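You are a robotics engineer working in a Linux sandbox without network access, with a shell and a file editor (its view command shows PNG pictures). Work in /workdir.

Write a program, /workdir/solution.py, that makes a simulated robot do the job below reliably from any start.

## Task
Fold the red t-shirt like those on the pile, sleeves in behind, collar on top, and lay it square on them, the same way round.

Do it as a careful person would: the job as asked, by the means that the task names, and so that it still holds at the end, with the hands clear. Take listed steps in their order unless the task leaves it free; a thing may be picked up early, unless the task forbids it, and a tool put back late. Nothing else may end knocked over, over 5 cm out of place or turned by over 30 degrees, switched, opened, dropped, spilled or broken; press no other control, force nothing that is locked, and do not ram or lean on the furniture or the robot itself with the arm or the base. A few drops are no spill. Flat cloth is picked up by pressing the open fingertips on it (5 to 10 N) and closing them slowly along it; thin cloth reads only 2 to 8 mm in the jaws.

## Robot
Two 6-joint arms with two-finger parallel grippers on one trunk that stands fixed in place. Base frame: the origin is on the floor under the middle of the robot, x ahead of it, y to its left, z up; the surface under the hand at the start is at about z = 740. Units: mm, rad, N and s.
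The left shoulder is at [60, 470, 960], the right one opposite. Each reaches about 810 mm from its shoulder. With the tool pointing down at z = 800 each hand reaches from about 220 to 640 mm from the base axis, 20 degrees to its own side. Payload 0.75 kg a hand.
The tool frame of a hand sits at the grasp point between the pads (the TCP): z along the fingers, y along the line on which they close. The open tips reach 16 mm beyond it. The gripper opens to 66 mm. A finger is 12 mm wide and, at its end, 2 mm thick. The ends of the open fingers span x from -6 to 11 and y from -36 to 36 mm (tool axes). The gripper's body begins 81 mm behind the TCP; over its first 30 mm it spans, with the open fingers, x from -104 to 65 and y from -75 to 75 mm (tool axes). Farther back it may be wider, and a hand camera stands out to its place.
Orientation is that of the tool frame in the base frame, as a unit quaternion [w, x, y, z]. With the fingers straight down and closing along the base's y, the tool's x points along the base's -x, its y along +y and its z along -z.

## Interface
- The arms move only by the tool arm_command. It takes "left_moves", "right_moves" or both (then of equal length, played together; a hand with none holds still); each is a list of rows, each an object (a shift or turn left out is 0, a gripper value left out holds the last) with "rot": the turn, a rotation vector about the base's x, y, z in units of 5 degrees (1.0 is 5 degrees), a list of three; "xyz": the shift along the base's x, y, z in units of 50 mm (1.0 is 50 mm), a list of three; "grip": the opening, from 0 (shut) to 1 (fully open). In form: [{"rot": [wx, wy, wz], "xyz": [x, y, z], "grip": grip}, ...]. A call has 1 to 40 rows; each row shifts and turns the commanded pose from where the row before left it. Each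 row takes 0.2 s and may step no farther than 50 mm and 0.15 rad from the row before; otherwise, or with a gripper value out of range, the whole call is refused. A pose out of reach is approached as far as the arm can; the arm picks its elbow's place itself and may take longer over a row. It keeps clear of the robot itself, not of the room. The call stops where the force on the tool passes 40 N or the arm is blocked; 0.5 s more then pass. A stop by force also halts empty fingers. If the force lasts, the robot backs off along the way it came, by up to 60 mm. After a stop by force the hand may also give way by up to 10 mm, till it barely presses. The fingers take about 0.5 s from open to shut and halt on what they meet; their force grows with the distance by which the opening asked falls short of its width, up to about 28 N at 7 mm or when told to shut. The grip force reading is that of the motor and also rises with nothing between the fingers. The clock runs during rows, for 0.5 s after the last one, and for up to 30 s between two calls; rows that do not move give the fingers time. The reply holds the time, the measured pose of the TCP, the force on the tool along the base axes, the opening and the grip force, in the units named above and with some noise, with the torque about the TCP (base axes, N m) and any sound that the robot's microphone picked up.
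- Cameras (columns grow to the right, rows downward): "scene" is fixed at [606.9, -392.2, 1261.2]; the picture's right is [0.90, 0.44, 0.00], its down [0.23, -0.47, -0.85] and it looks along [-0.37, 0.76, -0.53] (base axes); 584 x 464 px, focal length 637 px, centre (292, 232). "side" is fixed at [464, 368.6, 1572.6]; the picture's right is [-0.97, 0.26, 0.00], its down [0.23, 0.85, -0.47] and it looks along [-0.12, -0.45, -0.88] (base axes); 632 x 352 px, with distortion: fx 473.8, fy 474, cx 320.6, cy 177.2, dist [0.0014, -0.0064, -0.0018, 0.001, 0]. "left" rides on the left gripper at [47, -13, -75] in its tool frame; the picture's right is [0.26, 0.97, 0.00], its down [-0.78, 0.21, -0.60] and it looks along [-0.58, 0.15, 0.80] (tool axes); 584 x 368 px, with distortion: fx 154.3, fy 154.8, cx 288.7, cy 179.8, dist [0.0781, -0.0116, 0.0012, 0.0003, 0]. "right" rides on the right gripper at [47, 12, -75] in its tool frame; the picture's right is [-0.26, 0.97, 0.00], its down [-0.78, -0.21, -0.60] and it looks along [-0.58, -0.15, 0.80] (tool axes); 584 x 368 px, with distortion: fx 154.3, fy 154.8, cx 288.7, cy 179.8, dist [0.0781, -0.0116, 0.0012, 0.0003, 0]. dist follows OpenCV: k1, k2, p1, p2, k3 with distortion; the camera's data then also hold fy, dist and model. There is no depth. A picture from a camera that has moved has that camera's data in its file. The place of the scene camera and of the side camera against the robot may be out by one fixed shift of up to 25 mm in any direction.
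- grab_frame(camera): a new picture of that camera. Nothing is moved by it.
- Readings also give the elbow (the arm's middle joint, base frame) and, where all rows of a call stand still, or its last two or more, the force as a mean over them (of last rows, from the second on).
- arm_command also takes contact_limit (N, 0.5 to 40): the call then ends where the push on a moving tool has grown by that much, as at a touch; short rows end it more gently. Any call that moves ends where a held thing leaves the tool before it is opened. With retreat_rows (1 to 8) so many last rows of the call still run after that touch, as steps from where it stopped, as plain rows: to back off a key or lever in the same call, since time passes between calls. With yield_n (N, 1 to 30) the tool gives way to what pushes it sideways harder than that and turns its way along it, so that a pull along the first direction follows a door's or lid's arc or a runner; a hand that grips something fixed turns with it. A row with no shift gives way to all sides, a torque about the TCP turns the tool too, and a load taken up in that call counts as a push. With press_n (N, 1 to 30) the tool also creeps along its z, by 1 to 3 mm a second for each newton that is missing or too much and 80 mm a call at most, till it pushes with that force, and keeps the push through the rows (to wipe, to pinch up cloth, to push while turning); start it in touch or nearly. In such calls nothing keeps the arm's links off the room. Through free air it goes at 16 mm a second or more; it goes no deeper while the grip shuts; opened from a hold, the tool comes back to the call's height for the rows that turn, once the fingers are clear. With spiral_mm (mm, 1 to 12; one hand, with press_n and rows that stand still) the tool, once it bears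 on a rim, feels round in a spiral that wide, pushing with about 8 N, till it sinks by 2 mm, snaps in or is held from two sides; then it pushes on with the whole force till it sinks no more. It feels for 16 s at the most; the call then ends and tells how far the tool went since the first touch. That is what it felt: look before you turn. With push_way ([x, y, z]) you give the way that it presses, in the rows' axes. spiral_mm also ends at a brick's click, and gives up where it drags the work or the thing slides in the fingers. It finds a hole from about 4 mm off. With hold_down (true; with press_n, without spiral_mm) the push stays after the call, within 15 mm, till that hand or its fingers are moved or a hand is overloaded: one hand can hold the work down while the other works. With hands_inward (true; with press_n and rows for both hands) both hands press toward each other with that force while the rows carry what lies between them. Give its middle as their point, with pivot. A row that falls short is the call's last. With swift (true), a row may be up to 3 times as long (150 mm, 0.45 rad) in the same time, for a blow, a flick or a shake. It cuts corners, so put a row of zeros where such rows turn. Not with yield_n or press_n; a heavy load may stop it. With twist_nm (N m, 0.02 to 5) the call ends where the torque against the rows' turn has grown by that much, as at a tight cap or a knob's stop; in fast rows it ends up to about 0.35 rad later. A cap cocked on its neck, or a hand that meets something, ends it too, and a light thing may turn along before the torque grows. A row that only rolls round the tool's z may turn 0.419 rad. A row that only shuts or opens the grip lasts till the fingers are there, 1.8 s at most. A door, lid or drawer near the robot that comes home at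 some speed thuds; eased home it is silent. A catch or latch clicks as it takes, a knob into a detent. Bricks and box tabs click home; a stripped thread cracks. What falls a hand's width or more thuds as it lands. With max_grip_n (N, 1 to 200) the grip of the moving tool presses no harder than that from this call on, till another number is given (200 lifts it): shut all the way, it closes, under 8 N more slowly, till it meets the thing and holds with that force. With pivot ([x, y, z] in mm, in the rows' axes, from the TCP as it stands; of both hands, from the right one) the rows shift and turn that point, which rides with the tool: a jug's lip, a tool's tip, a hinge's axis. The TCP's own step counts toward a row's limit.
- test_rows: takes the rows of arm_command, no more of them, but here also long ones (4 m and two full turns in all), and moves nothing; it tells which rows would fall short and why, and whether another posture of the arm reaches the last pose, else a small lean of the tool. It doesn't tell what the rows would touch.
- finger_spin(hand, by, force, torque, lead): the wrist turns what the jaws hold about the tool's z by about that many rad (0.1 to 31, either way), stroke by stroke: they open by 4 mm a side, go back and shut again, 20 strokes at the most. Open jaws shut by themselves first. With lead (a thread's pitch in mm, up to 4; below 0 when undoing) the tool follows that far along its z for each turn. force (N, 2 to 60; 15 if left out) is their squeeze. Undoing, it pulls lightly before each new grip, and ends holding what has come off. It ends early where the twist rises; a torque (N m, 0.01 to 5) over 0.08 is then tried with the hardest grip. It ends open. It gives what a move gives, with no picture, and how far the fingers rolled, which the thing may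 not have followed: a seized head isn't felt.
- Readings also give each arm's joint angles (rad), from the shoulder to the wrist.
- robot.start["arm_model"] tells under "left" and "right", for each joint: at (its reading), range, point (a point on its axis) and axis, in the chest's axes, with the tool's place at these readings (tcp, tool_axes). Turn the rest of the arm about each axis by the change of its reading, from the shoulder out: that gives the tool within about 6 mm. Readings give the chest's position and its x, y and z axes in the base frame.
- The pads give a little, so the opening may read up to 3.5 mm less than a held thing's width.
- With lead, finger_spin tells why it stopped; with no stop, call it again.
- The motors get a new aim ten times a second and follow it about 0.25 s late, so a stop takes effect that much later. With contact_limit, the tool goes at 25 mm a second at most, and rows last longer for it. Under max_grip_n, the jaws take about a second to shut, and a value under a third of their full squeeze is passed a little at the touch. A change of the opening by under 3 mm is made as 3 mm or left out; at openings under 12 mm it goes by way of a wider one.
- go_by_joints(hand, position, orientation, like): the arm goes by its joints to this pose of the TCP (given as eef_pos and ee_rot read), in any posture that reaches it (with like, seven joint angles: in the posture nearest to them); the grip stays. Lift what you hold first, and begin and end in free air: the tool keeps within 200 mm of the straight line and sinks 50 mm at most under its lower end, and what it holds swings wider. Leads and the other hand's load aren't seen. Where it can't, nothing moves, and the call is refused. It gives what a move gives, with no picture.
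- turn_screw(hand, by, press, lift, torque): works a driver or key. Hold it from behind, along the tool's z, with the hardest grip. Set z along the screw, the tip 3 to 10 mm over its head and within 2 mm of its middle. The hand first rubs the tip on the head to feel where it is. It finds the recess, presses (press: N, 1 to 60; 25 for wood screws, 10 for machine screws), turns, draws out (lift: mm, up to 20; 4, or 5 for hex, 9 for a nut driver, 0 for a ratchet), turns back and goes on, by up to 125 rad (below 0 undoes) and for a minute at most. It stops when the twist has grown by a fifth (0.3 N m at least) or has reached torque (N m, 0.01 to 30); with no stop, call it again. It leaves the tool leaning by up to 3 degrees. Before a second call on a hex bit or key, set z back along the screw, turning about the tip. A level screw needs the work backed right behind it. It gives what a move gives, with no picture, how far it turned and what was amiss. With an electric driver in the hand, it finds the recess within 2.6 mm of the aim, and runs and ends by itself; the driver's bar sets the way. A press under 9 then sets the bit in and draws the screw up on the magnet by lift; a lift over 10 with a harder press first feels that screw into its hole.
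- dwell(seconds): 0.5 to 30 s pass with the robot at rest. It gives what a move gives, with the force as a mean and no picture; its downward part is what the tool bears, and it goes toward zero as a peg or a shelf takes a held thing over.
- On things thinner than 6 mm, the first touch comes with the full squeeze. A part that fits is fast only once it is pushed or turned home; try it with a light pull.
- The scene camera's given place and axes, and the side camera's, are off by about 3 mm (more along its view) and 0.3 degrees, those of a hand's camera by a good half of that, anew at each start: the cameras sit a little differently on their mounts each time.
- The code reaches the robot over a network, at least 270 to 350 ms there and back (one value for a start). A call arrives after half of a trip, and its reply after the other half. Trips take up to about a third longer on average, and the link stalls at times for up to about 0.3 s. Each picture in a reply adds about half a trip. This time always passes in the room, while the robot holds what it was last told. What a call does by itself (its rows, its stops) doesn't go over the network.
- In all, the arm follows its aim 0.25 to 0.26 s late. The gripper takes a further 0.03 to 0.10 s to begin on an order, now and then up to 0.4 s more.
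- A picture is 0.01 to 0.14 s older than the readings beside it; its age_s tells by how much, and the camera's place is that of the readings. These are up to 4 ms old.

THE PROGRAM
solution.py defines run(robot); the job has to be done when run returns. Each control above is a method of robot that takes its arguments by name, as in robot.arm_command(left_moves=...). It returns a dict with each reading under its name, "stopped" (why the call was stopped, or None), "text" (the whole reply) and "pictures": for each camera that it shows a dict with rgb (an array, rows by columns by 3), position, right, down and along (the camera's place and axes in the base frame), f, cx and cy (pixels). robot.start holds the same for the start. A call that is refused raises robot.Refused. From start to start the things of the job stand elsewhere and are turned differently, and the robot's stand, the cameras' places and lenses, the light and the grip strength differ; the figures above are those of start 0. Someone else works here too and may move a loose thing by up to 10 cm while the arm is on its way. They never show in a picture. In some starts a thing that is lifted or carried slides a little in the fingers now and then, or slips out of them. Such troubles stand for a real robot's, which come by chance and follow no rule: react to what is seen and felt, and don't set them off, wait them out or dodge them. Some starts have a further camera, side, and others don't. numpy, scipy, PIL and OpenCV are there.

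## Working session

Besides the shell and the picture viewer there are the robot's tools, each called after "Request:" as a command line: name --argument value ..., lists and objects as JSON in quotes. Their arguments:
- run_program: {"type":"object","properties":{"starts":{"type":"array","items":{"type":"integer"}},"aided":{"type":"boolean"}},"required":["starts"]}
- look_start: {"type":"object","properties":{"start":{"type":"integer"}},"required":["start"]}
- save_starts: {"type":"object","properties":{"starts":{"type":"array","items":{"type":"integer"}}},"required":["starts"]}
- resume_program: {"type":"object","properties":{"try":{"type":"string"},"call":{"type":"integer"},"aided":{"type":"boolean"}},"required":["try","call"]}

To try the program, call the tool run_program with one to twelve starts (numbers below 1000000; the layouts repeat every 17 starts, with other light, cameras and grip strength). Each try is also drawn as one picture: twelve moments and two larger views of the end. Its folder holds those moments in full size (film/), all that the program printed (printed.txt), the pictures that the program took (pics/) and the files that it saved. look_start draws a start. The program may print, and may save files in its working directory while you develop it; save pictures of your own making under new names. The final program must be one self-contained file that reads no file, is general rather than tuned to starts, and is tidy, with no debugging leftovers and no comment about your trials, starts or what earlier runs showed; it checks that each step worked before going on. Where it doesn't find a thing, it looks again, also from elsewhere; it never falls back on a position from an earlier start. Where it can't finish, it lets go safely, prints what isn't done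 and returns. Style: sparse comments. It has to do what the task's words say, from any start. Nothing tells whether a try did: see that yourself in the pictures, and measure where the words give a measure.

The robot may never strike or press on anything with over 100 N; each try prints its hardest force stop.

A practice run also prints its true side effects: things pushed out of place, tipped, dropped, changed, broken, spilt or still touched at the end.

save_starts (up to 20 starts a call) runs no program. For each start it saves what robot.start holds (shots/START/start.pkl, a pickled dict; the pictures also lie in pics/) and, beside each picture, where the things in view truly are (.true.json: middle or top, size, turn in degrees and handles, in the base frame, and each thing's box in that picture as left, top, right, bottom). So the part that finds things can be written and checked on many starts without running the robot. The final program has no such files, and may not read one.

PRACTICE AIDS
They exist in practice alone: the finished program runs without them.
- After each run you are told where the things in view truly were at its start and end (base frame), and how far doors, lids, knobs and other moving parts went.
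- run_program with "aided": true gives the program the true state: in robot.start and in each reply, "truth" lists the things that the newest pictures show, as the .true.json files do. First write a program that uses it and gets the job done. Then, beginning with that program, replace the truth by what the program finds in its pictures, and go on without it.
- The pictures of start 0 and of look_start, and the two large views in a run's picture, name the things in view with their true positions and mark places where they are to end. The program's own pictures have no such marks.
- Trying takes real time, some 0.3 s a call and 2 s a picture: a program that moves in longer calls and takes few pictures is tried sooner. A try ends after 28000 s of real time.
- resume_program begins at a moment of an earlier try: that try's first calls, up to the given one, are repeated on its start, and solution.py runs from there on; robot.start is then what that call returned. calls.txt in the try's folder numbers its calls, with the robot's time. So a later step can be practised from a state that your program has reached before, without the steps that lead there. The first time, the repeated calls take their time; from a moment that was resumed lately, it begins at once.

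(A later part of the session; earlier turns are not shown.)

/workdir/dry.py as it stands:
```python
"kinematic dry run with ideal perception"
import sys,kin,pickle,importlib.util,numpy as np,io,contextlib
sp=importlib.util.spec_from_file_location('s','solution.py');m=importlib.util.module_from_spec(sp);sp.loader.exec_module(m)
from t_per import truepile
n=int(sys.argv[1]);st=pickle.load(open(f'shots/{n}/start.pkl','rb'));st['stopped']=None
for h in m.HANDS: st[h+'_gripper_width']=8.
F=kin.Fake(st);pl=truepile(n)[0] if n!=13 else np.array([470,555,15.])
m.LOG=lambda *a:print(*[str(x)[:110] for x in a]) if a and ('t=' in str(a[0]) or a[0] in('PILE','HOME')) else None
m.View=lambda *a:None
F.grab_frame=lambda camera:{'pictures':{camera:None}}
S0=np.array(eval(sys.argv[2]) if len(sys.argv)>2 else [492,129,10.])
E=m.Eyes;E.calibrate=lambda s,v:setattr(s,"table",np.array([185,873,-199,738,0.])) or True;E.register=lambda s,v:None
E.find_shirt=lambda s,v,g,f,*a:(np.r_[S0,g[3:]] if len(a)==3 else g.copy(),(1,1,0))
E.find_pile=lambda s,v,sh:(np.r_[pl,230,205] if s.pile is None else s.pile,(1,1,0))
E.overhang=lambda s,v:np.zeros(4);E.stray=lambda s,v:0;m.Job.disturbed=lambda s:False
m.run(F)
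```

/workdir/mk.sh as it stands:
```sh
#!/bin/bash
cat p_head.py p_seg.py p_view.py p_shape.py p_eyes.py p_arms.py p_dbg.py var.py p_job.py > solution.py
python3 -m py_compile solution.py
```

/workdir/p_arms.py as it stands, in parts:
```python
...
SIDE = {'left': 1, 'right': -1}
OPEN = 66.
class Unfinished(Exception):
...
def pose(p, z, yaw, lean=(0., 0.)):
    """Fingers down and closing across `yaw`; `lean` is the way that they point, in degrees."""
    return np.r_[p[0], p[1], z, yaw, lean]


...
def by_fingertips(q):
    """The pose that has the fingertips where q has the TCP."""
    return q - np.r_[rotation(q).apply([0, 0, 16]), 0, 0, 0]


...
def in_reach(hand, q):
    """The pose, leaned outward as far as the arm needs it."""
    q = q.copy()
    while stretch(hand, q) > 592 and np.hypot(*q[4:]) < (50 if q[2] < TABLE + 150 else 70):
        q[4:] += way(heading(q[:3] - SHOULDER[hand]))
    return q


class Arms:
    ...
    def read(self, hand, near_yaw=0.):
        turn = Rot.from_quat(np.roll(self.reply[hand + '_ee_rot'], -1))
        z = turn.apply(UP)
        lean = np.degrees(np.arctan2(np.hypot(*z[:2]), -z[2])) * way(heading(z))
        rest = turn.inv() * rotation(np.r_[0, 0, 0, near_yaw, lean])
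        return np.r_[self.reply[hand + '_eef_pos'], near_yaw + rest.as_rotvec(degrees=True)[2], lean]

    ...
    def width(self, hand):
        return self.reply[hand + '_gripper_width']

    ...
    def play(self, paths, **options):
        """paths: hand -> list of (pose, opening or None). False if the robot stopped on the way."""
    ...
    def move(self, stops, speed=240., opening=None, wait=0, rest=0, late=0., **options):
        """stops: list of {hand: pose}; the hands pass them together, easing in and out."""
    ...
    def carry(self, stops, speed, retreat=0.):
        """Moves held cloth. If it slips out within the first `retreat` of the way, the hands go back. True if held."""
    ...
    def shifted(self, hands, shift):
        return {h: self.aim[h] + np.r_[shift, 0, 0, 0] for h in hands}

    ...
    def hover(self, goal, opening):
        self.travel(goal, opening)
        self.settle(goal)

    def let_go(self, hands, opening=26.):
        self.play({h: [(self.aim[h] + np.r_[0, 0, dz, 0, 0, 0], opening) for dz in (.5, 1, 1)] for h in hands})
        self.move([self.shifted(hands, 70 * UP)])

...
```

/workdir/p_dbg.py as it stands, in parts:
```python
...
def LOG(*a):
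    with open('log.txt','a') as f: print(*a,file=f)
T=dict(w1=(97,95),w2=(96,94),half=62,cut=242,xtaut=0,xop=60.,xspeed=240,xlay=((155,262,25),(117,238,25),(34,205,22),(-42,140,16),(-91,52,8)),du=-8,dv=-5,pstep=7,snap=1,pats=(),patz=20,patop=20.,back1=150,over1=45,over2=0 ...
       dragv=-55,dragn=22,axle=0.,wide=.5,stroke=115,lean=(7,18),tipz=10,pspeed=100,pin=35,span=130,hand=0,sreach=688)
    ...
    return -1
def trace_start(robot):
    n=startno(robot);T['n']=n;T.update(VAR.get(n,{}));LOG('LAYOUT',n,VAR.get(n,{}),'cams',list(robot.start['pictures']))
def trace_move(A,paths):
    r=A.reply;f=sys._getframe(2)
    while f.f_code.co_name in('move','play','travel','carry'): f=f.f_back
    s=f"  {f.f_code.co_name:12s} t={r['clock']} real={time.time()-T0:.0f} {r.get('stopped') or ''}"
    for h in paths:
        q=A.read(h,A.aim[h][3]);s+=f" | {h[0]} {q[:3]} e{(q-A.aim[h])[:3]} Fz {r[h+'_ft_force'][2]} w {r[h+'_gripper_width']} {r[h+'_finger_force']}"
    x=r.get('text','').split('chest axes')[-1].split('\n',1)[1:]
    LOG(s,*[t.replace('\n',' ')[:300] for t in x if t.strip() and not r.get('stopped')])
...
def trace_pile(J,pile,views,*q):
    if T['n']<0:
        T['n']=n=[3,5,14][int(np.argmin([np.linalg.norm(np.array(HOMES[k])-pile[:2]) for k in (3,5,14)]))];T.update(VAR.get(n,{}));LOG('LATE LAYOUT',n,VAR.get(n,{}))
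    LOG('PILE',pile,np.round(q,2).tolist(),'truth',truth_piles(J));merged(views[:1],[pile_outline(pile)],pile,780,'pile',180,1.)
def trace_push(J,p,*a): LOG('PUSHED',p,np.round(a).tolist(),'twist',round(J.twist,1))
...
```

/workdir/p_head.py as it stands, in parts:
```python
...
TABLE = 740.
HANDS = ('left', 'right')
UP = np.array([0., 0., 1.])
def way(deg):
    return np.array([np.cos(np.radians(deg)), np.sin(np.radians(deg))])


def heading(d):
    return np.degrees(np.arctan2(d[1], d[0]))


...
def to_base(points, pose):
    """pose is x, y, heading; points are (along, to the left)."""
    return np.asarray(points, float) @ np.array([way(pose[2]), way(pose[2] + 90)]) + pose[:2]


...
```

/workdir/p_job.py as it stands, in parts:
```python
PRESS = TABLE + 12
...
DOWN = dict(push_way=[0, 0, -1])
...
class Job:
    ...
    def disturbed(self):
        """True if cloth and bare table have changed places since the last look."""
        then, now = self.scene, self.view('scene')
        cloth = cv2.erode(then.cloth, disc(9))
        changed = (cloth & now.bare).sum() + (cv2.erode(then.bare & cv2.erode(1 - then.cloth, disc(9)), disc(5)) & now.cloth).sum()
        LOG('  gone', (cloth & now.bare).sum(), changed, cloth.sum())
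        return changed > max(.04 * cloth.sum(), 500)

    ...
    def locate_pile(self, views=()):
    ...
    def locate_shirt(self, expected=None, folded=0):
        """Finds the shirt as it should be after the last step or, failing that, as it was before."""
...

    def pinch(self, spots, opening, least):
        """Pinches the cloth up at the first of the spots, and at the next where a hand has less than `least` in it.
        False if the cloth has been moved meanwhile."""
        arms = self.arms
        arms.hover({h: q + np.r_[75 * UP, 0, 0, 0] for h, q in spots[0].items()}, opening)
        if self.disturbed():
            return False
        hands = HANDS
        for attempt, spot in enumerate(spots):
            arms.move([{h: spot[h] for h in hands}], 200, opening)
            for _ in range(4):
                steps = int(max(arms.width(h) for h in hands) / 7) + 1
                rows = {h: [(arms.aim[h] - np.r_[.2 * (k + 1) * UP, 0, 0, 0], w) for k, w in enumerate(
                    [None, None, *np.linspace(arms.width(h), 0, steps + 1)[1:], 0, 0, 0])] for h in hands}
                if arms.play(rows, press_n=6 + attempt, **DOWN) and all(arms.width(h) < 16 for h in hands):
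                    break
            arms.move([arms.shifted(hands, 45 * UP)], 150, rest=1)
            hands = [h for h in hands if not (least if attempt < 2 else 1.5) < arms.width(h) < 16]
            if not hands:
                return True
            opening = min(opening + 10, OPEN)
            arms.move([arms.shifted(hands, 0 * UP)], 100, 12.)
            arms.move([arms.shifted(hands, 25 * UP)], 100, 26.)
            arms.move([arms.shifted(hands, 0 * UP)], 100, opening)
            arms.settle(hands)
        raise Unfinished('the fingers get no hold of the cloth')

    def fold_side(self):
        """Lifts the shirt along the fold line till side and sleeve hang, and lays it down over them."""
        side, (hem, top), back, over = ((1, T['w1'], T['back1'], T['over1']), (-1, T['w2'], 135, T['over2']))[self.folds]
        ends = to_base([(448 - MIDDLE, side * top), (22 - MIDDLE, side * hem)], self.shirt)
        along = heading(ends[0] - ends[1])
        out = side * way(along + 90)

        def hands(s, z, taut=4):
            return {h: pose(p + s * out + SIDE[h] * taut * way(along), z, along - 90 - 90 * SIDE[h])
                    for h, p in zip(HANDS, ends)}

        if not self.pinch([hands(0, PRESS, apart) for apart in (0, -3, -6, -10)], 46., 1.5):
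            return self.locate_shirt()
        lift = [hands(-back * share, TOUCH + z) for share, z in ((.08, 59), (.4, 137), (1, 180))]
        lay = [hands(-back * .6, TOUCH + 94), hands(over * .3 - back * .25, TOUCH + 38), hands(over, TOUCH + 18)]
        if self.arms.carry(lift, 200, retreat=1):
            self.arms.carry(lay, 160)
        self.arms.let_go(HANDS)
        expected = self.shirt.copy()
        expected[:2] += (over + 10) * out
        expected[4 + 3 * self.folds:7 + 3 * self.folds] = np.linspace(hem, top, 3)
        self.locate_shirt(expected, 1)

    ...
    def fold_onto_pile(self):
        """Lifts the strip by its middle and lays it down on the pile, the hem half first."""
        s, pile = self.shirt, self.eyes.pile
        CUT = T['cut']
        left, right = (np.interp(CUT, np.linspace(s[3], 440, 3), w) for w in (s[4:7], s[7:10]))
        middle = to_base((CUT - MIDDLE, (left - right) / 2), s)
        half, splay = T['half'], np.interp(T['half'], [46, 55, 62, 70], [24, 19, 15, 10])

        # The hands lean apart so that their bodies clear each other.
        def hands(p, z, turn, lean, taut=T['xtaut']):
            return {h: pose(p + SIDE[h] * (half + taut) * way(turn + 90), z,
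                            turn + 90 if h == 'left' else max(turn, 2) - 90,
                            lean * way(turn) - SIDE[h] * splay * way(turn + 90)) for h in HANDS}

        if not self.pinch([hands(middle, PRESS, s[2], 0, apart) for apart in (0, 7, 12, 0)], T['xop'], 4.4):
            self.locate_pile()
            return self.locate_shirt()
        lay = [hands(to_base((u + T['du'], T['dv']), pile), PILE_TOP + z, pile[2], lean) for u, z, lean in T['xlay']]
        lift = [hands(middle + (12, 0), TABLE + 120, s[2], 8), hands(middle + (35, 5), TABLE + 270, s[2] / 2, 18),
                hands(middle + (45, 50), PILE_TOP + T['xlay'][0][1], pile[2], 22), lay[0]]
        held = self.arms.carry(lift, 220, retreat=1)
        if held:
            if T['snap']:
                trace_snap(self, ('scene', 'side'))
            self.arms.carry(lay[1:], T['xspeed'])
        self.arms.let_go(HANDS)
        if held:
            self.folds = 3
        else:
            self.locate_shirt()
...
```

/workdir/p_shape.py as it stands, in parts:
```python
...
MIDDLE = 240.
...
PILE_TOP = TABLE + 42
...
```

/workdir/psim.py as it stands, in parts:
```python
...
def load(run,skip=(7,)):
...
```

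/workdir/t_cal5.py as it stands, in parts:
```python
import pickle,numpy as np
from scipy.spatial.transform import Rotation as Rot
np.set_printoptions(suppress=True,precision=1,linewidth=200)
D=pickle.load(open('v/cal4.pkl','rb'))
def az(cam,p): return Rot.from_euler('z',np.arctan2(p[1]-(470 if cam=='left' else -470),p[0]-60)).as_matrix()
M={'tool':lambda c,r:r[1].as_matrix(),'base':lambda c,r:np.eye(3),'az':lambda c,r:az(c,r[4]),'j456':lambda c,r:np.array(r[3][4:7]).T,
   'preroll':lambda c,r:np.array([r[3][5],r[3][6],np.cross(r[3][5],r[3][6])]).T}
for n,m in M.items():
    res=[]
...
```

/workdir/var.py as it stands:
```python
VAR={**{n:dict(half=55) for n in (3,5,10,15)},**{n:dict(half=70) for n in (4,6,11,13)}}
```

View /workdir/v/a.png

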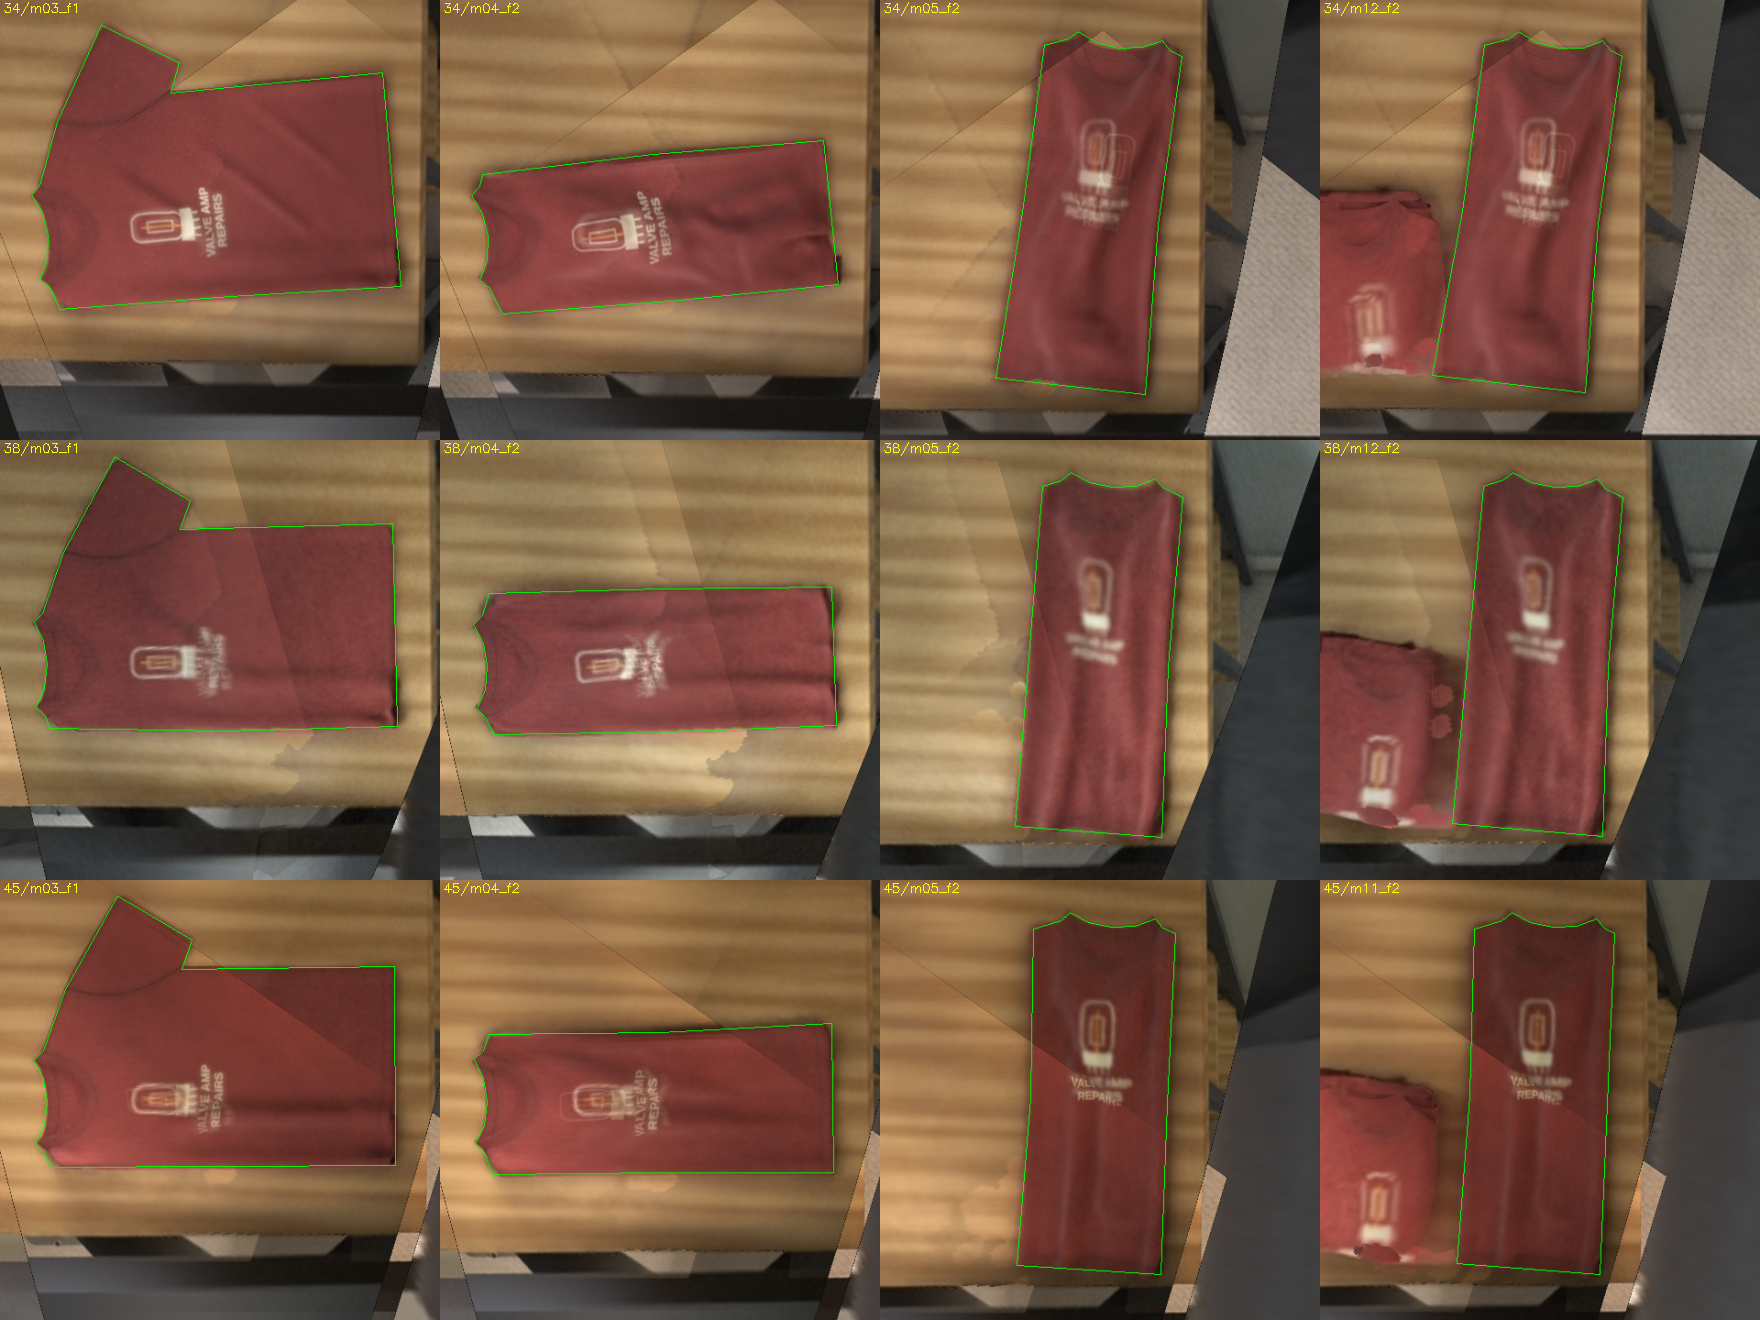

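```bash
cd /workdir && cat > fw.py <<'E'
import sys,glob,numpy as np
np.set_printoptions(suppress=True,precision=0,linewidth=220)
A=[]
for run in sys.argv[1:]:
  for d in sorted(glob.glob(f'runs/{int(run):03d}_start*'),key=lambda d:int(d.split('start')[1])):
    n=int(d.split('start')[1]);S=[];fr=None
    for l in open(d+'/log.txt'):
        if l.startswith('SHIRT'): fr=np.array(l.split('[')[1].split(']')[0].split(),float);f=int(l.split()[2])
        if fr is not None and "TRUTH {'name': 'red" in l:
            t=eval(l[8:]);a=np.radians(fr[2]);R=np.array([[np.cos(a),np.sin(a)],[-np.sin(a),np.cos(a)]])
            o=lambda c:((np.array(c)[:,:2]-fr[:2])@R.T)
            S.append((f,fr,o(t['own_corners']),o([t['neck']])[0]));fr=None
    f1=[s for s in S if s[0]==1];f2=[s for s in S if s[0]==2]
    if not f1 or not f2: continue
    a,b,c=f1[0],f2[0],f2[-1]
    print(f'{run} {n:3d} L{n%17:2d} f1',a[1][4:7],'tip',a[2][3],'hem',a[2][0],'| f2',b[1][4:7],b[1][7:],'tip',b[2][2],'hem',b[2][1],'| slid',c[1][4:7],c[1][7:],'neck',c[3])
    A.append(np.r_[a[1][4:7],b[1][4:],c[1][4:]])
print(np.mean(A,0),np.std(A,0))
E
python3 fw.py 23; python3 fw.py 24
```

```text
23  17 L 0 f1 [113. 107.  98.] tip [128. -54.] hem [-243.   64.] | f2 [121. 114. 107.] [91. 90. 89.] tip [150.  31.] hem [-236.  -35.] | slid [118. 109. 104.] [99. 82. 79.] neck [248.   7.]
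23  20 L 3 f1 [90. 88. 92.] tip [142. -73.] hem [-243.   13.] | f2 [93. 95. 97.] [102.  96.  96.] tip [144.  40.] hem [-240.  -40.] | slid [ 88.  90. 103.] [113.  96.  87.] neck [239.   2.]
23  21 L 4 f1 [98. 96. 95.] tip [138. -68.] hem [-242.   34.] | f2 [ 98.  98. 104.] [94. 95. 97.] tip [150.  29.] hem [-236.  -27.] | slid [ 83. 101. 111.] [85. 84. 90.] neck [241.   6.]
23  22 L 5 f1 [95. 94. 96.] tip [147. -63.] hem [-238.   34.] | f2 [101. 101. 106.] [100.  97.  98.] tip [153.  51.] hem [-231.  -32.] | slid [ 92.  93. 116.] [111.  96.  85.] neck [239.   7.]
23  23 L 6 f1 [78. 86. 97.] tip [155. -65.] hem [-230.    5.] | f2 [ 85.  93. 104.] [107. 103. 101.] tip [150.  42.] hem [-235.  -50.] | slid [ 86.  89. 106.] [116.  99.  97.] neck [239.   7.]
23  24 L 7 f1 [88. 90. 96.] tip [147. -66.] hem [-239.   16.] | f2 [ 96.  99. 102.] [ 96. 100. 103.] tip [149.  41.] hem [-235.  -33.] | slid [ 86. 100. 102.] [ 83.  87. 105.] neck [241.  -1.]
23  27 L10 f1 [84. 89. 93.] tip [143. -67.] hem [-241.   19.] | f2 [ 97.  98. 104.] [ 96. 101. 102.] tip [151.  48.] hem [-231.  -27.] | slid [ 87. 100. 111.] [ 77.  86. 100.] neck [238.  -2.]
23  28 L11 f1 [87. 87. 90.] tip [142. -73.] hem [-246.   25.] | f2 [97. 93. 98.] [98. 93. 99.] tip [144.  34.] hem [-238.  -34.] | slid [ 93.  93. 104.] [96. 90. 91.] neck [240.  -0.]
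23  30 L13 f1 [88. 89. 90.] tip [134. -46.] hem [-238.   20.] | f2 [ 93. 100.  98.] [99. 94. 97.] tip [150.  54.] hem [-233.  -34.] | slid [ 96.  94. 103.] [102.  93.  94.] neck [242.   6.]
23  31 L14 f1 [89. 91. 92.] tip [144. -71.] hem [-244.   19.] | f2 [ 97.  96. 101.] [ 99.  96. 100.] tip [141.  36.] hem [-237.  -40.] | slid [ 86.  93. 107.] [100.  99.  90.] neck [239.  -2.]
23  32 L15 f1 [102.  85.  90.] tip [137. -74.] hem [-241.   39.] | f2 [104.  96.  97.] [105. 104. 102.] tip [145.  43.] hem [-237.  -46.] | slid [97. 92. 99.] [122. 104. 102.] neck [236.  -2.]
23  33 L16 f1 [95. 90. 92.] tip [125. -46.] hem [-246.   32.] | f2 [104.  99.  96.] [96. 93. 96.] tip [141.  35.] hem [-234.  -24.] | slid [100.  93. 105.] [105.  94.  85.] neck [239.   5.]
[ 92.  91.  94.  99.  98. 101.  99.  97.  98.  93.  95. 106. 101.  92.  92.] [ 9.  5.  3.  8.  5.  4.  4.  4.  4.  9.  5.  4. 13.  7.  8.]
24  34 L 0 f1 [113. 106. 101.] tip [134. -58.] hem [-242.   54.] | f2 [112. 111. 106.] [86. 90. 86.] tip [139.  24.] hem [-219.   -6.] | slid [122. 107. 103.] [88. 80. 86.] neck [244.   1.]
24  37 L 3 f1 [88. 88. 88.] tip [138. -73.] hem [-237.   23.] | f2 [99. 99. 98.] [108.  94.  92.] tip [138.  55.] hem [-239.  -46.] | slid [ 97. 100. 106.] [109.  88.  87.] neck [240.   1.]
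24  38 L 4 f1 [98. 97. 87.] tip [125. -65.] hem [-245.   31.] | f2 [98. 98. 94.] [91. 96. 99.] tip [147.  27.] hem [-236.  -40.] | slid [100.  98.  97.] [106.  94.  94.] neck [242.  -1.]
24  39 L 5 f1 [94. 92. 92.] tip [141. -67.] hem [-242.   29.] | f2 [103. 100. 100.] [102.  93.  90.] tip [139.  47.] hem [-241.  -42.] | slid [ 99.  97. 108.] [112.  90.  80.] neck [240.   6.]
24  40 L 6 f1 [84. 88. 90.] tip [129. -61.] hem [-238.   14.] | f2 [89. 95. 97.] [103.  96.  90.] tip [142.  46.] hem [-237.  -35.] | slid [94. 98. 98.] [102.  94.  86.] neck [244.   0.]
24  41 L 7 f1 [98. 91. 91.] tip [133. -73.] hem [-250.   33.] | f2 [102. 102.  98.] [100.  89.  92.] tip [135.  44.] hem [-239.  -34.] | slid [111. 104. 107.] [97. 82. 80.] neck [248.  -5.]
24  44 L10 f1 [86. 86. 81.] tip [131. -76.] hem [-246.   24.] | f2 [98. 93. 91.] [100. 102.  99.] tip [149.  45.] hem [-233.  -42.] | slid [93. 95. 99.] [106.  98.  94.] neck [239.   3.]
24  45 L11 f1 [92. 90. 89.] tip [129. -63.] hem [-246.   26.] | f2 [102.  99. 100.] [102.  92.  92.] tip [144.  42.] hem [-238.  -32.] | slid [ 96.  96. 107.] [100.  92.  84.] neck [242.  -4.]
24  47 L13 f1 [92. 92. 98.] tip [147. -69.] hem [-237.   44.] | f2 [106.  94. 103.] [102.  96.  94.] tip [139.  37.] hem [-231.  -65.] | slid [110.  88. 109.] [110.  93.  82.] neck [241.  14.]
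24  48 L14 f1 [89. 87. 88.] tip [143. -76.] hem [-241.   24.] | f2 [102. 101.  99.] [ 98. 100. 101.] tip [147.  40.] hem [-231.  -35.] | slid [101.  92. 109.] [104.  98.  94.] neck [237.   6.]
24  49 L15 f1 [90. 87. 90.] tip [138. -70.] hem [-244.   26.] | f2 [98. 97. 93.] [94. 84. 90.] tip [139.  26.] hem [-239.  -22.] | slid [ 99.  98. 102.] [99. 80. 80.] neck [241.  -1.]
24  50 L16 f1 [89. 91. 97.] tip [144. -62.] hem [-244.   26.] | f2 [ 98. 101. 105.] [ 95.  94. 100.] tip [144.  37.] hem [-233.  -30.] | slid [ 74.  99. 115.] [94. 88. 87.] neck [238.   7.]
[ 93.  91.  91. 101.  99.  99.  98.  94.  94. 100.  98. 105. 102.  90.  86.] [ 7.  5.  5.  5.  4.  4.  6.  5.  5. 11.  5.  5.  7.  6.  5.]
```

```bash
cd /workdir && python3 - <<'E'
s=open('p_job.py').read()
old=s[s.index("    def pinch("):s.index("    def fold_side")]
new='''    def pinch(self, spots, opening, least):
        """Pinches the cloth up at the first of the spots, and at the next where a hand has less than `least` in it.
        False if the cloth has been moved meanwhile."""
        arms, hands = self.arms, HANDS
        for attempt, spot in enumerate(spots):
            arms.hover({h: spot[h] + np.r_[75 * UP, 0, 0, 0] for h in hands}, opening)
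            if not attempt and self.disturbed():
                return False
            arms.move([{h: spot[h] for h in hands}], 200)
            for _ in range(4):
                steps = int(max(arms.width(h) for h in hands) / 7) + 1
                rows = {h: [(arms.aim[h] - np.r_[.2 * (k + 1) * UP, 0, 0, 0], w) for k, w in enumerate(
                    [None, None, *np.linspace(arms.width(h), 0, steps + 1)[1:], 0, 0, 0])] for h in hands}
                if arms.play(rows, press_n=6 + attempt, **DOWN) and all(arms.width(h) < 16 for h in hands):
                    break
            arms.move([arms.shifted(hands, 45 * UP)], 150, rest=1)
            hands = [h for h in hands if not (least if attempt < 2 else 1.5) < arms.width(h) < 16]
            if not hands:
                return True
            opening = min(opening + 10, OPEN)
            arms.move([arms.shifted(hands, -10 * UP)], 100)
            arms.let_go(hands)
        raise Unfinished('the fingers get no hold of the cloth')

'''
s=s.replace(old,new)
s=s.replace("(-1, T['w2'], 135, T['over2'])","(-1, T['w2'], T['back2'], T['over2'])")
old=s[s.index("        s, pile = self.shirt, self.eyes.pile"):s.index("        held = self.arms.carry(lift, 220")]
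new='''        s, pile = self.shirt, self.eyes.pile
        stations, centres = np.linspace(s[3], 440, 3), (s[4:7] - s[7:10]) / 2
        middle = to_base((T['cut'] - MIDDLE, np.interp(T['cut'], stations, centres)), s)
        along = s[2] + heading((stations[2] - stations[0], centres[2] - centres[0]))
        half, splay = T['half'], np.interp(T['half'], [46, 55, 62, 70], [24, 19, 15, 10])

        # The hands lean apart so that their bodies clear each other.
        def hands(p, z, turn, lean, apart=T['xtaut']):
            poses = {h: pose(p + SIDE[h] * (half - 5 + apart) * way(turn + 90), z - 15,
                             turn + 90 if h == 'left' else max(turn, 2) - 90,
                             lean * way(turn) - SIDE[h] * splay * way(turn + 90)) for h in HANDS}
            return {h: by_fingertips(in_reach(h, q + np.r_[10 * UP, 0, 0, 0]) - np.r_[10 * UP, 0, 0, 0]) for h, q in poses.items()}

        if not self.pinch([hands(middle, PRESS, along, 0, apart) for apart in (0, 9, 15, 0)], T['xop'], 4.4):
            self.locate_pile()
            return self.locate_shirt()
        lay = [hands(to_base((u + T['du'], T['dv']), pile), PILE_TOP + z, pile[2], lean) for u, z, lean in T['xlay']]
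        lift = [hands(middle + (14, 0), TABLE + 120, along, 8), hands(middle + (40, 5), TABLE + 270, along / 2, 18),
                hands(middle + (51, 50), PILE_TOP + T['xlay'][0][1], pile[2], 22), lay[0]]
'''
s=s.replace(old,new)
s=s.replace("by_fingertips(in_reach(h, q + np.r_[10 * UP, 0, 0, 0]) - np.r_[10 * UP, 0, 0, 0])","by_fingertips(in_reach(h, q))")
open('p_job.py','w').write(s)
s=open('p_dbg.py').read()
s=s.replace("w1=(97,95),w2=(96,94),half=62","w1=(97,89),w2=(97,93),back2=135,half=55")
s=s.replace("xlay=((155,262,25),(117,238,25),(34,205,22),(-42,140,16),(-91,52,8)),du=-8,dv=-5","xlay=((162,263,25),(124,239,25),(40,206,22),(-38,140,16),(-89,52,8)),du=-8,dv=-3")
a=s.index("def trace_start");b=s.index("def trace_move")
s=s[:a]+'''def trace_start(robot):
    c=np.array(robot.start['pictures']['scene']['position']);v=[x for k,x in VAR.items() if np.abs(c-k).max()<.2];v=v[0] if v else {};T.update(v);LOG('LAYOUT',v,'cams',list(robot.start['pictures']))
'''+s[b:]
a=s.index("    if T['n']<0:");b=s.index("    LOG('PILE',pile")
s=s[:a]+s[b:]
open('p_dbg.py','w').write(s)
open('mkvar.py','w').write('''import pickle
def mkvar(d):
    out={}
    for n,v in d.items():
        c=tuple(round(float(x),1) for x in pickle.load(open(f'shots/{n}/start.pkl','rb'))['pictures']['scene']['position']);assert c not in out;out[c]=v
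    open('var.py','w').write('VAR='+repr(out)+'\\n')
''')
E
echo "VAR={}" > var.py; ./mk.sh; python3 dry.py 0 | grep -i '!!!!\|short\|HOME\|Error\|Trace\|pinch\|fold_onto' | cut -c1-200
```

```text
  pinch        t=26.5 real=0  | l [345.4 278.1 752. ] e[-0. -0.  0.] Fz 0.0 w 8.0 0.1 | r [ 359.4 -147.7  752.
  pinch        t=28.7 real=0  | l [345.4 278.1 750.6] e[-0. -0.  0.] Fz 0.0 w 8.0 0.1 | r [ 359.4 -147.7  750.
  pinch        t=30.6 real=0  | l [345.4 278.1 795.6] e[0. 0. 0.] Fz 0.0 w 8.0 0.1 | r [ 359.4 -147.7  795.6] 
  pinch        t=47.1 real=0  | l [472.2 285.8 752. ] e[-0.   0.1  0. ] Fz 0.0 w 8.0 0.1 | r [ 498.1 -139.6  7
  pinch        t=49.4 real=0  | l [472.2 285.8 750.6] e[-0.   0.1  0. ] Fz 0.0 w 8.0 0.1 | r [ 498.1 -139.6  7
  pinch        t=51.2 real=0  | l [472.2 285.8 795.6] e[0. 0. 0.] Fz 0.0 w 8.0 0.1 | r [ 498.1 -139.6  795.6] 
  pinch        t=166.8 real=1  | l [452.6 -12.2 752.2] e[-0.   0.1  0.1] Fz 0.0 w 8.0 0.1 | r [ 443.1 -122.3  
  pinch        t=169.0 real=1  | l [452.6 -12.2 750.8] e[-0.   0.1  0.1] Fz 0.0 w 8.0 0.1 | r [ 443.1 -122.3  
  pinch        t=170.9 real=1  | l [452.6 -12.2 795.8] e[0. 0. 0.] Fz 0.0 w 8.0 0.1 | r [ 443.1 -122.3  795.8]
  fold_onto_pile t=174.3 real=1  | l [ 509.   235.9 1043.6] e[-0.  -0.1 -0.1] Fz 0.0 w 8.0 0.1 | r [ 506.8  12
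  fold_onto_pile t=177.2 real=1  | l [262.5 232.9 833.9] e[ 0.  -0.  -0.1] Fz 0.0 w 8.0 0.1 | r [264.  122.6 8
HOME [463. 547.  18.] [-4.8 -1.3 -9.2]
```

Request:
save_starts --starts '[51,68,85,55,72,62,79,65,82,57,74,67]'

```text
shots/51: start.pkl, pics/000_scene.true.json, pics/000_right.true.json, pics/000_left.true.json, pics/000_side.true.json
shots/68: start.pkl, pics/000_scene.true.json, pics/000_right.true.json, pics/000_left.true.json, pics/000_side.true.json
shots/85: start.pkl, pics/000_scene.true.json, pics/000_right.true.json, pics/000_left.true.json, pics/000_side.true.json
shots/55: start.pkl, pics/000_scene.true.json, pics/000_right.true.json, pics/000_left.true.json, pics/000_side.true.json
shots/72: start.pkl, pics/000_scene.true.json, pics/000_right.true.json, pics/000_left.true.json, pics/000_side.true.json
shots/62: start.pkl, pics/000_scene.true.json, pics/000_right.true.json, pics/000_left.true.json, pics/000_side.true.json
shots/79: start.pkl, pics/000_scene.true.json, pics/000_right.true.json, pics/000_left.true.json, pics/000_side.true.json
shots/65: start.pkl, pics/000_scene.true.json, pics/000_right.true.json, pics/000_left.true.json, pics/000_side.true.json
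shots/82: start.pkl, pics/000_scene.true.json, pics/000_right.true.json, pics/000_left.true.json, pics/000_side.true.json
shots/57: start.pkl, pics/000_scene.true.json, pics/000_right.true.json, pics/000_left.true.json, pics/000_side.true.json
shots/74: start.pkl, pics/000_scene.true.json, pics/000_right.true.json, pics/000_left.true.json, pics/000_side.true.json
shots/67: start.pkl, pics/000_scene.true.json, pics/000_right.true.json, pics/000_left.true.json, pics/000_side.true.json
```

```bash
cd /workdir && python3 - <<'E'
from mkvar import mkvar
A={};B=dict(over2=20);C=dict(back2=165)
mkvar({51:A,68:B,85:C,55:B,72:C,62:A,79:C,65:A,82:B,57:A,74:C,67:B})
E
cat var.py; ./mk.sh
```

```text
VAR={(721.0, 542.5, 1269.6): {}, (762.7, -148.9, 1406.4): {'over2': 20}, (-10.6, 424.7, 1361.6): {'back2': 165}, (710.0, 409.6, 1362.1): {'over2': 20}, (-37.7, 379.2, 1325.3): {'back2': 165}, (756.7, -154.8, 1424.6): {}, (606.3, -299.4, 1368.5): {'back2': 165}, (-27.7, 380.4, 1323.8): {}, (684.2, -374.1, 1240.9): {'over2': 20}, (611.0, 489.3, 1439.4): {}, (750.0, -237.2, 1322.2): {'back2': 165}, (645.3, 419.2, 1407.6): {'over2': 20}}
```

Request:
run_program --starts '[51,68,85,55,72,62,79,65,82,57,74,67]' --aided true

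```text
start 51: the program ran to its end; ended at 426 s after 230 calls; force stops 0; side effects: none; picture: runs/026_start51/film.png
truly, at the start (base frame, mm): red t-shirt middle [514.0, 132.0, 742.0], its own corners (two of the hem, then the upper outer ends) [[226.0, 266.0, 742.0], [290.0, -93.0, 743.0], [687.0, -116.0, 743.0], [591.0, 424.0, 743.0]], the middle of its top edge [734.0, 171.0, 742.0], 100% lying open; folded red t-shirt middle [463.0, 547.0, 771.0], turned -72.0 degrees; folded red t-shirt middle [472.0, 561.0, 750.0], turned -74.0 degrees
truly, at the end (base frame, mm): red t-shirt middle [475.0, 564.0, 799.0], its own corners (two of the hem, then the upper outer ends) [[567.0, 644.0, 783.0], [521.0, 536.0, 783.0], [546.0, 568.0, 791.0], [549.0, 604.0, 790.0]], the middle of its top edge [613.0, 571.0, 790.0], 30% lying open; folded red t-shirt middle [502.0, 545.0, 771.0], turned -76.0 degrees; folded red t-shirt middle [511.0, 553.0, 750.0], turned -75.0 degrees

start 68: the program ran to its end; ended at 392 s after 210 calls; force stops 0; side effects: none; picture: runs/026_start68/film.png
truly, at the start (base frame, mm): red t-shirt middle [514.0, 132.0, 742.0], its own corners (two of the hem, then the upper outer ends) [[226.0, 266.0, 742.0], [290.0, -93.0, 743.0], [687.0, -117.0, 743.0], [591.0, 424.0, 743.0]], the middle of its top edge [735.0, 170.0, 742.0], 100% lying open; folded red t-shirt middle [463.0, 547.0, 771.0], turned -72.0 degrees; folded red t-shirt middle [473.0, 560.0, 750.0], turned -74.0 degrees
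truly, at the end (base frame, mm): red t-shirt middle [492.0, 574.0, 791.0], its own corners (two of the hem, then the upper outer ends) [[567.0, 685.0, 742.0], [575.0, 596.0, 800.0], [574.0, 606.0, 794.0], [553.0, 610.0, 787.0]], the middle of its top edge [625.0, 568.0, 783.0], 30% lying open; folded red t-shirt middle [514.0, 549.0, 771.0], turned -77.0 degrees; folded red t-shirt middle [518.0, 557.0, 750.0], turned -79.0 degrees

start 85: the program ran to its end; ended at 400 s after 221 calls; force stops 0; side effects: none; picture: runs/026_start85/film.png
truly, at the start (base frame, mm): red t-shirt middle [514.0, 132.0, 742.0], its own corners (two of the hem, then the upper outer ends) [[226.0, 266.0, 742.0], [290.0, -93.0, 743.0], [687.0, -116.0, 743.0], [591.0, 424.0, 743.0]], the middle of its top edge [734.0, 171.0, 742.0], 100% lying open; folded red t-shirt middle [463.0, 547.0, 771.0], turned -72.0 degrees; folded red t-shirt middle [472.0, 561.0, 750.0], turned -74.0 degrees
truly, at the end (base frame, mm): red t-shirt middle [492.0, 553.0, 797.0], its own corners (two of the hem, then the upper outer ends) [[582.0, 613.0, 789.0], [576.0, 545.0, 785.0], [567.0, 612.0, 800.0], [556.0, 542.0, 792.0]], the middle of its top edge [630.0, 547.0, 783.0], 29% lying open; folded red t-shirt middle [511.0, 547.0, 771.0], turned -79.0 degrees; folded red t-shirt middle [520.0, 554.0, 750.0], turned -79.0 degrees

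start 55: the program ran to its end; ended at 313 s after 168 calls; force stops 0; side effects: none; picture: runs/026_start55/film.png
truly, at the start (base frame, mm): red t-shirt middle [514.0, 132.0, 742.0], its own corners (two of the hem, then the upper outer ends) [[226.0, 266.0, 742.0], [290.0, -93.0, 743.0], [687.0, -117.0, 743.0], [591.0, 424.0, 743.0]], the middle of its top edge [735.0, 170.0, 742.0], 100% lying open; folded red t-shirt middle [417.0, 566.0, 771.0], turned -93.0 degrees; folded red t-shirt middle [426.0, 566.0, 750.0], turned -96.0 degrees
truly, at the end (base frame, mm): red t-shirt middle [417.0, 577.0, 796.0], its own corners (two of the hem, then the upper outer ends) [[539.0, 628.0, 789.0], [520.0, 539.0, 791.0], [480.0, 593.0, 808.0], [489.0, 580.0, 800.0]], the middle of its top edge [533.0, 543.0, 783.0], 28% lying open; folded red t-shirt middle [424.0, 567.0, 771.0], turned -97.0 degrees; folded red t-shirt middle [431.0, 557.0, 750.0], turned -97.0 degrees

start 72: the program ran to its end; ended at 401 s after 214 calls; force stops 0; side effects: none; picture: runs/026_start72/film.png
truly, at the start (base frame, mm): red t-shirt middle [514.0, 132.0, 742.0], its own corners (two of the hem, then the upper outer ends) [[226.0, 266.0, 742.0], [290.0, -93.0, 743.0], [687.0, -117.0, 743.0], [591.0, 424.0, 743.0]], the middle of its top edge [735.0, 170.0, 742.0], 100% lying open; folded red t-shirt middle [417.0, 566.0, 771.0], turned -93.0 degrees; folded red t-shirt middle [426.0, 566.0, 750.0], turned -96.0 degrees
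truly, at the end (base frame, mm): red t-shirt middle [400.0, 587.0, 798.0], its own corners (two of the hem, then the upper outer ends) [[520.0, 602.0, 785.0], [406.0, 526.0, 788.0], [477.0, 603.0, 798.0], [485.0, 549.0, 782.0]], the middle of its top edge [545.0, 551.0, 783.0], 27% lying open; folded red t-shirt middle [434.0, 567.0, 771.0], turned -101.0 degrees; folded red t-shirt middle [431.0, 560.0, 750.0], turned -99.0 degrees

start 62: the program ran to its end; ended at 312 s after 177 calls; force stops 1, the hardest at 40 N; side effects: none; picture: runs/026_start62/film.png
truly, at the start (base frame, mm): red t-shirt middle [514.0, 132.0, 742.0], its own corners (two of the hem, then the upper outer ends) [[226.0, 266.0, 742.0], [290.0, -93.0, 743.0], [687.0, -117.0, 743.0], [591.0, 424.0, 743.0]], the middle of its top edge [735.0, 170.0, 742.0], 100% lying open; folded red t-shirt middle [417.0, 552.0, 771.0], turned -80.0 degrees; folded red t-shirt middle [428.0, 565.0, 750.0], turned -83.0 degrees
truly, at the end (base frame, mm): red t-shirt middle [435.0, 555.0, 795.0], its own corners (two of the hem, then the upper outer ends) [[540.0, 616.0, 787.0], [557.0, 532.0, 786.0], [476.0, 588.0, 794.0], [501.0, 546.0, 802.0]], the middle of its top edge [557.0, 552.0, 783.0], 27% lying open; folded red t-shirt middle [447.0, 553.0, 771.0], turned -84.0 degrees; folded red t-shirt middle [455.0, 560.0, 750.0], turned -83.0 degrees

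start 79: the program ran to its end; ended at 310 s after 168 calls; force stops 0; side effects: none; picture: runs/026_start79/film.png
truly, at the start (base frame, mm): red t-shirt middle [514.0, 132.0, 742.0], its own corners (two of the hem, then the upper outer ends) [[226.0, 266.0, 742.0], [290.0, -93.0, 743.0], [687.0, -117.0, 743.0], [591.0, 424.0, 743.0]], the middle of its top edge [735.0, 170.0, 742.0], 100% lying open; folded red t-shirt middle [417.0, 552.0, 771.0], turned -80.0 degrees; folded red t-shirt middle [428.0, 565.0, 750.0], turned -83.0 degrees
truly, at the end (base frame, mm): red t-shirt middle [438.0, 561.0, 793.0], its own corners (two of the hem, then the upper outer ends) [[548.0, 650.0, 793.0], [556.0, 549.0, 789.0], [473.0, 604.0, 793.0], [525.0, 577.0, 790.0]], the middle of its top edge [560.0, 543.0, 792.0], 29% lying open; folded red t-shirt middle [446.0, 557.0, 771.0], turned -85.0 degrees; folded red t-shirt middle [458.0, 558.0, 750.0], turned -85.0 degrees

start 65: the program ran to its end; ended at 340 s after 185 calls; force stops 0; side effects: none; picture: runs/026_start65/film.png
truly, at the start (base frame, mm): red t-shirt middle [514.0, 132.0, 742.0], its own corners (two of the hem, then the upper outer ends) [[226.0, 266.0, 742.0], [290.0, -93.0, 743.0], [687.0, -117.0, 743.0], [591.0, 424.0, 743.0]], the middle of its top edge [735.0, 170.0, 742.0], 100% lying open; folded red t-shirt middle [492.0, 593.0, 771.0], turned -88.0 degrees; folded red t-shirt middle [500.0, 598.0, 750.0], turned -91.0 degrees
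truly, at the end (base frame, mm): red t-shirt middle [479.0, 594.0, 794.0], its own corners (two of the hem, then the upper outer ends) [[578.0, 647.0, 794.0], [596.0, 561.0, 788.0], [542.0, 639.0, 793.0], [538.0, 586.0, 786.0]], the middle of its top edge [604.0, 589.0, 782.0], 28% lying open; folded red t-shirt middle [484.0, 595.0, 771.0], turned -89.0 degrees; folded red t-shirt middle [491.0, 597.0, 750.0], turned -89.0 degrees

start 82: the program ran to its end; ended at 353 s after 194 calls; force stops 0; side effects: none; picture: runs/026_start82/film.png
truly, at the start (base frame, mm): red t-shirt middle [514.0, 132.0, 742.0], its own corners (two of the hem, then the upper outer ends) [[226.0, 266.0, 742.0], [290.0, -93.0, 743.0], [687.0, -117.0, 743.0], [591.0, 424.0, 743.0]], the middle of its top edge [735.0, 170.0, 742.0], 100% lying open
truly, at the end (base frame, mm): red t-shirt middle [467.0, 583.0, 794.0], its own corners (two of the hem, then the upper outer ends) [[586.0, 625.0, 792.0], [583.0, 560.0, 789.0], [511.0, 629.0, 795.0], [521.0, 581.0, 791.0]], the middle of its top edge [587.0, 571.0, 793.0], 27% lying open; folded red t-shirt middle [475.0, 589.0, 771.0], turned -88.0 degrees; folded red t-shirt middle [483.0, 590.0, 750.0], turned -89.0 degrees

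start 57: the program ran to its end; ended at 280 s after 170 calls; force stops 0; side effects: none; picture: runs/026_start57/film.png
truly, at the start (base frame, mm): red t-shirt middle [514.0, 132.0, 742.0], its own corners (two of the hem, then the upper outer ends) [[226.0, 266.0, 742.0], [290.0, -93.0, 743.0], [687.0, -117.0, 743.0], [591.0, 424.0, 743.0]], the middle of its top edge [735.0, 170.0, 742.0], 100% lying open; folded red t-shirt middle [401.0, 537.0, 771.0], turned -71.0 degrees; folded red t-shirt middle [410.0, 549.0, 750.0], turned -74.0 degrees
truly, at the end (base frame, mm): red t-shirt middle [424.0, 578.0, 795.0], its own corners (two of the hem, then the upper outer ends) [[495.0, 651.0, 786.0], [474.0, 444.0, 791.0], [548.0, 514.0, 741.0], [456.0, 569.0, 793.0]], the middle of its top edge [506.0, 587.0, 766.0], 26% lying open; folded red t-shirt middle [382.0, 544.0, 771.0], turned -86.0 degrees; folded red t-shirt middle [397.0, 549.0, 750.0], turned -85.0 degrees

start 74: the program ran to its end; ended at 311 s after 167 calls; force stops 0; side effects: none; picture: runs/026_start74/film.png
truly, at the start (base frame, mm): red t-shirt middle [514.0, 132.0, 742.0], its own corners (two of the hem, then the upper outer ends) [[226.0, 266.0, 742.0], [290.0, -93.0, 743.0], [687.0, -116.0, 743.0], [591.0, 424.0, 743.0]], the middle of its top edge [734.0, 171.0, 742.0], 100% lying open; folded red t-shirt middle [401.0, 537.0, 771.0], turned -71.0 degrees; folded red t-shirt middle [410.0, 549.0, 750.0], turned -74.0 degrees
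truly, at the end (base frame, mm): red t-shirt middle [411.0, 548.0, 795.0], its own corners (two of the hem, then the upper outer ends) [[501.0, 610.0, 792.0], [531.0, 534.0, 790.0], [465.0, 600.0, 795.0], [470.0, 560.0, 787.0]], the middle of its top edge [532.0, 578.0, 781.0], 28% lying open; folded red t-shirt middle [418.0, 541.0, 771.0], turned -76.0 degrees; folded red t-shirt middle [429.0, 546.0, 750.0], turned -74.0 degrees

start 67: the program ran to its end; ended at 366 s after 205 calls; force stops 2, the hardest at 40 N; side effects: none; picture: runs/026_start67/film.png
truly, at the start (base frame, mm): red t-shirt middle [514.0, 132.0, 742.0], its own corners (two of the hem, then the upper outer ends) [[226.0, 266.0, 742.0], [290.0, -93.0, 743.0], [687.0, -116.0, 743.0], [591.0, 424.0, 743.0]], the middle of its top edge [734.0, 171.0, 742.0], 100% lying open; folded red t-shirt middle [500.0, 564.0, 771.0], turned -94.0 degrees
truly, at the end (base frame, mm): red t-shirt middle [489.0, 569.0, 796.0], its own corners (two of the hem, then the upper outer ends) [[589.0, 635.0, 786.0], [590.0, 557.0, 795.0], [542.0, 603.0, 800.0], [555.0, 542.0, 802.0]], the middle of its top edge [615.0, 541.0, 782.0], 28% lying open; folded red t-shirt middle [497.0, 562.0, 771.0], turned -89.0 degrees; folded red t-shirt middle [499.0, 563.0, 750.0], turned -89.0 degrees
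```

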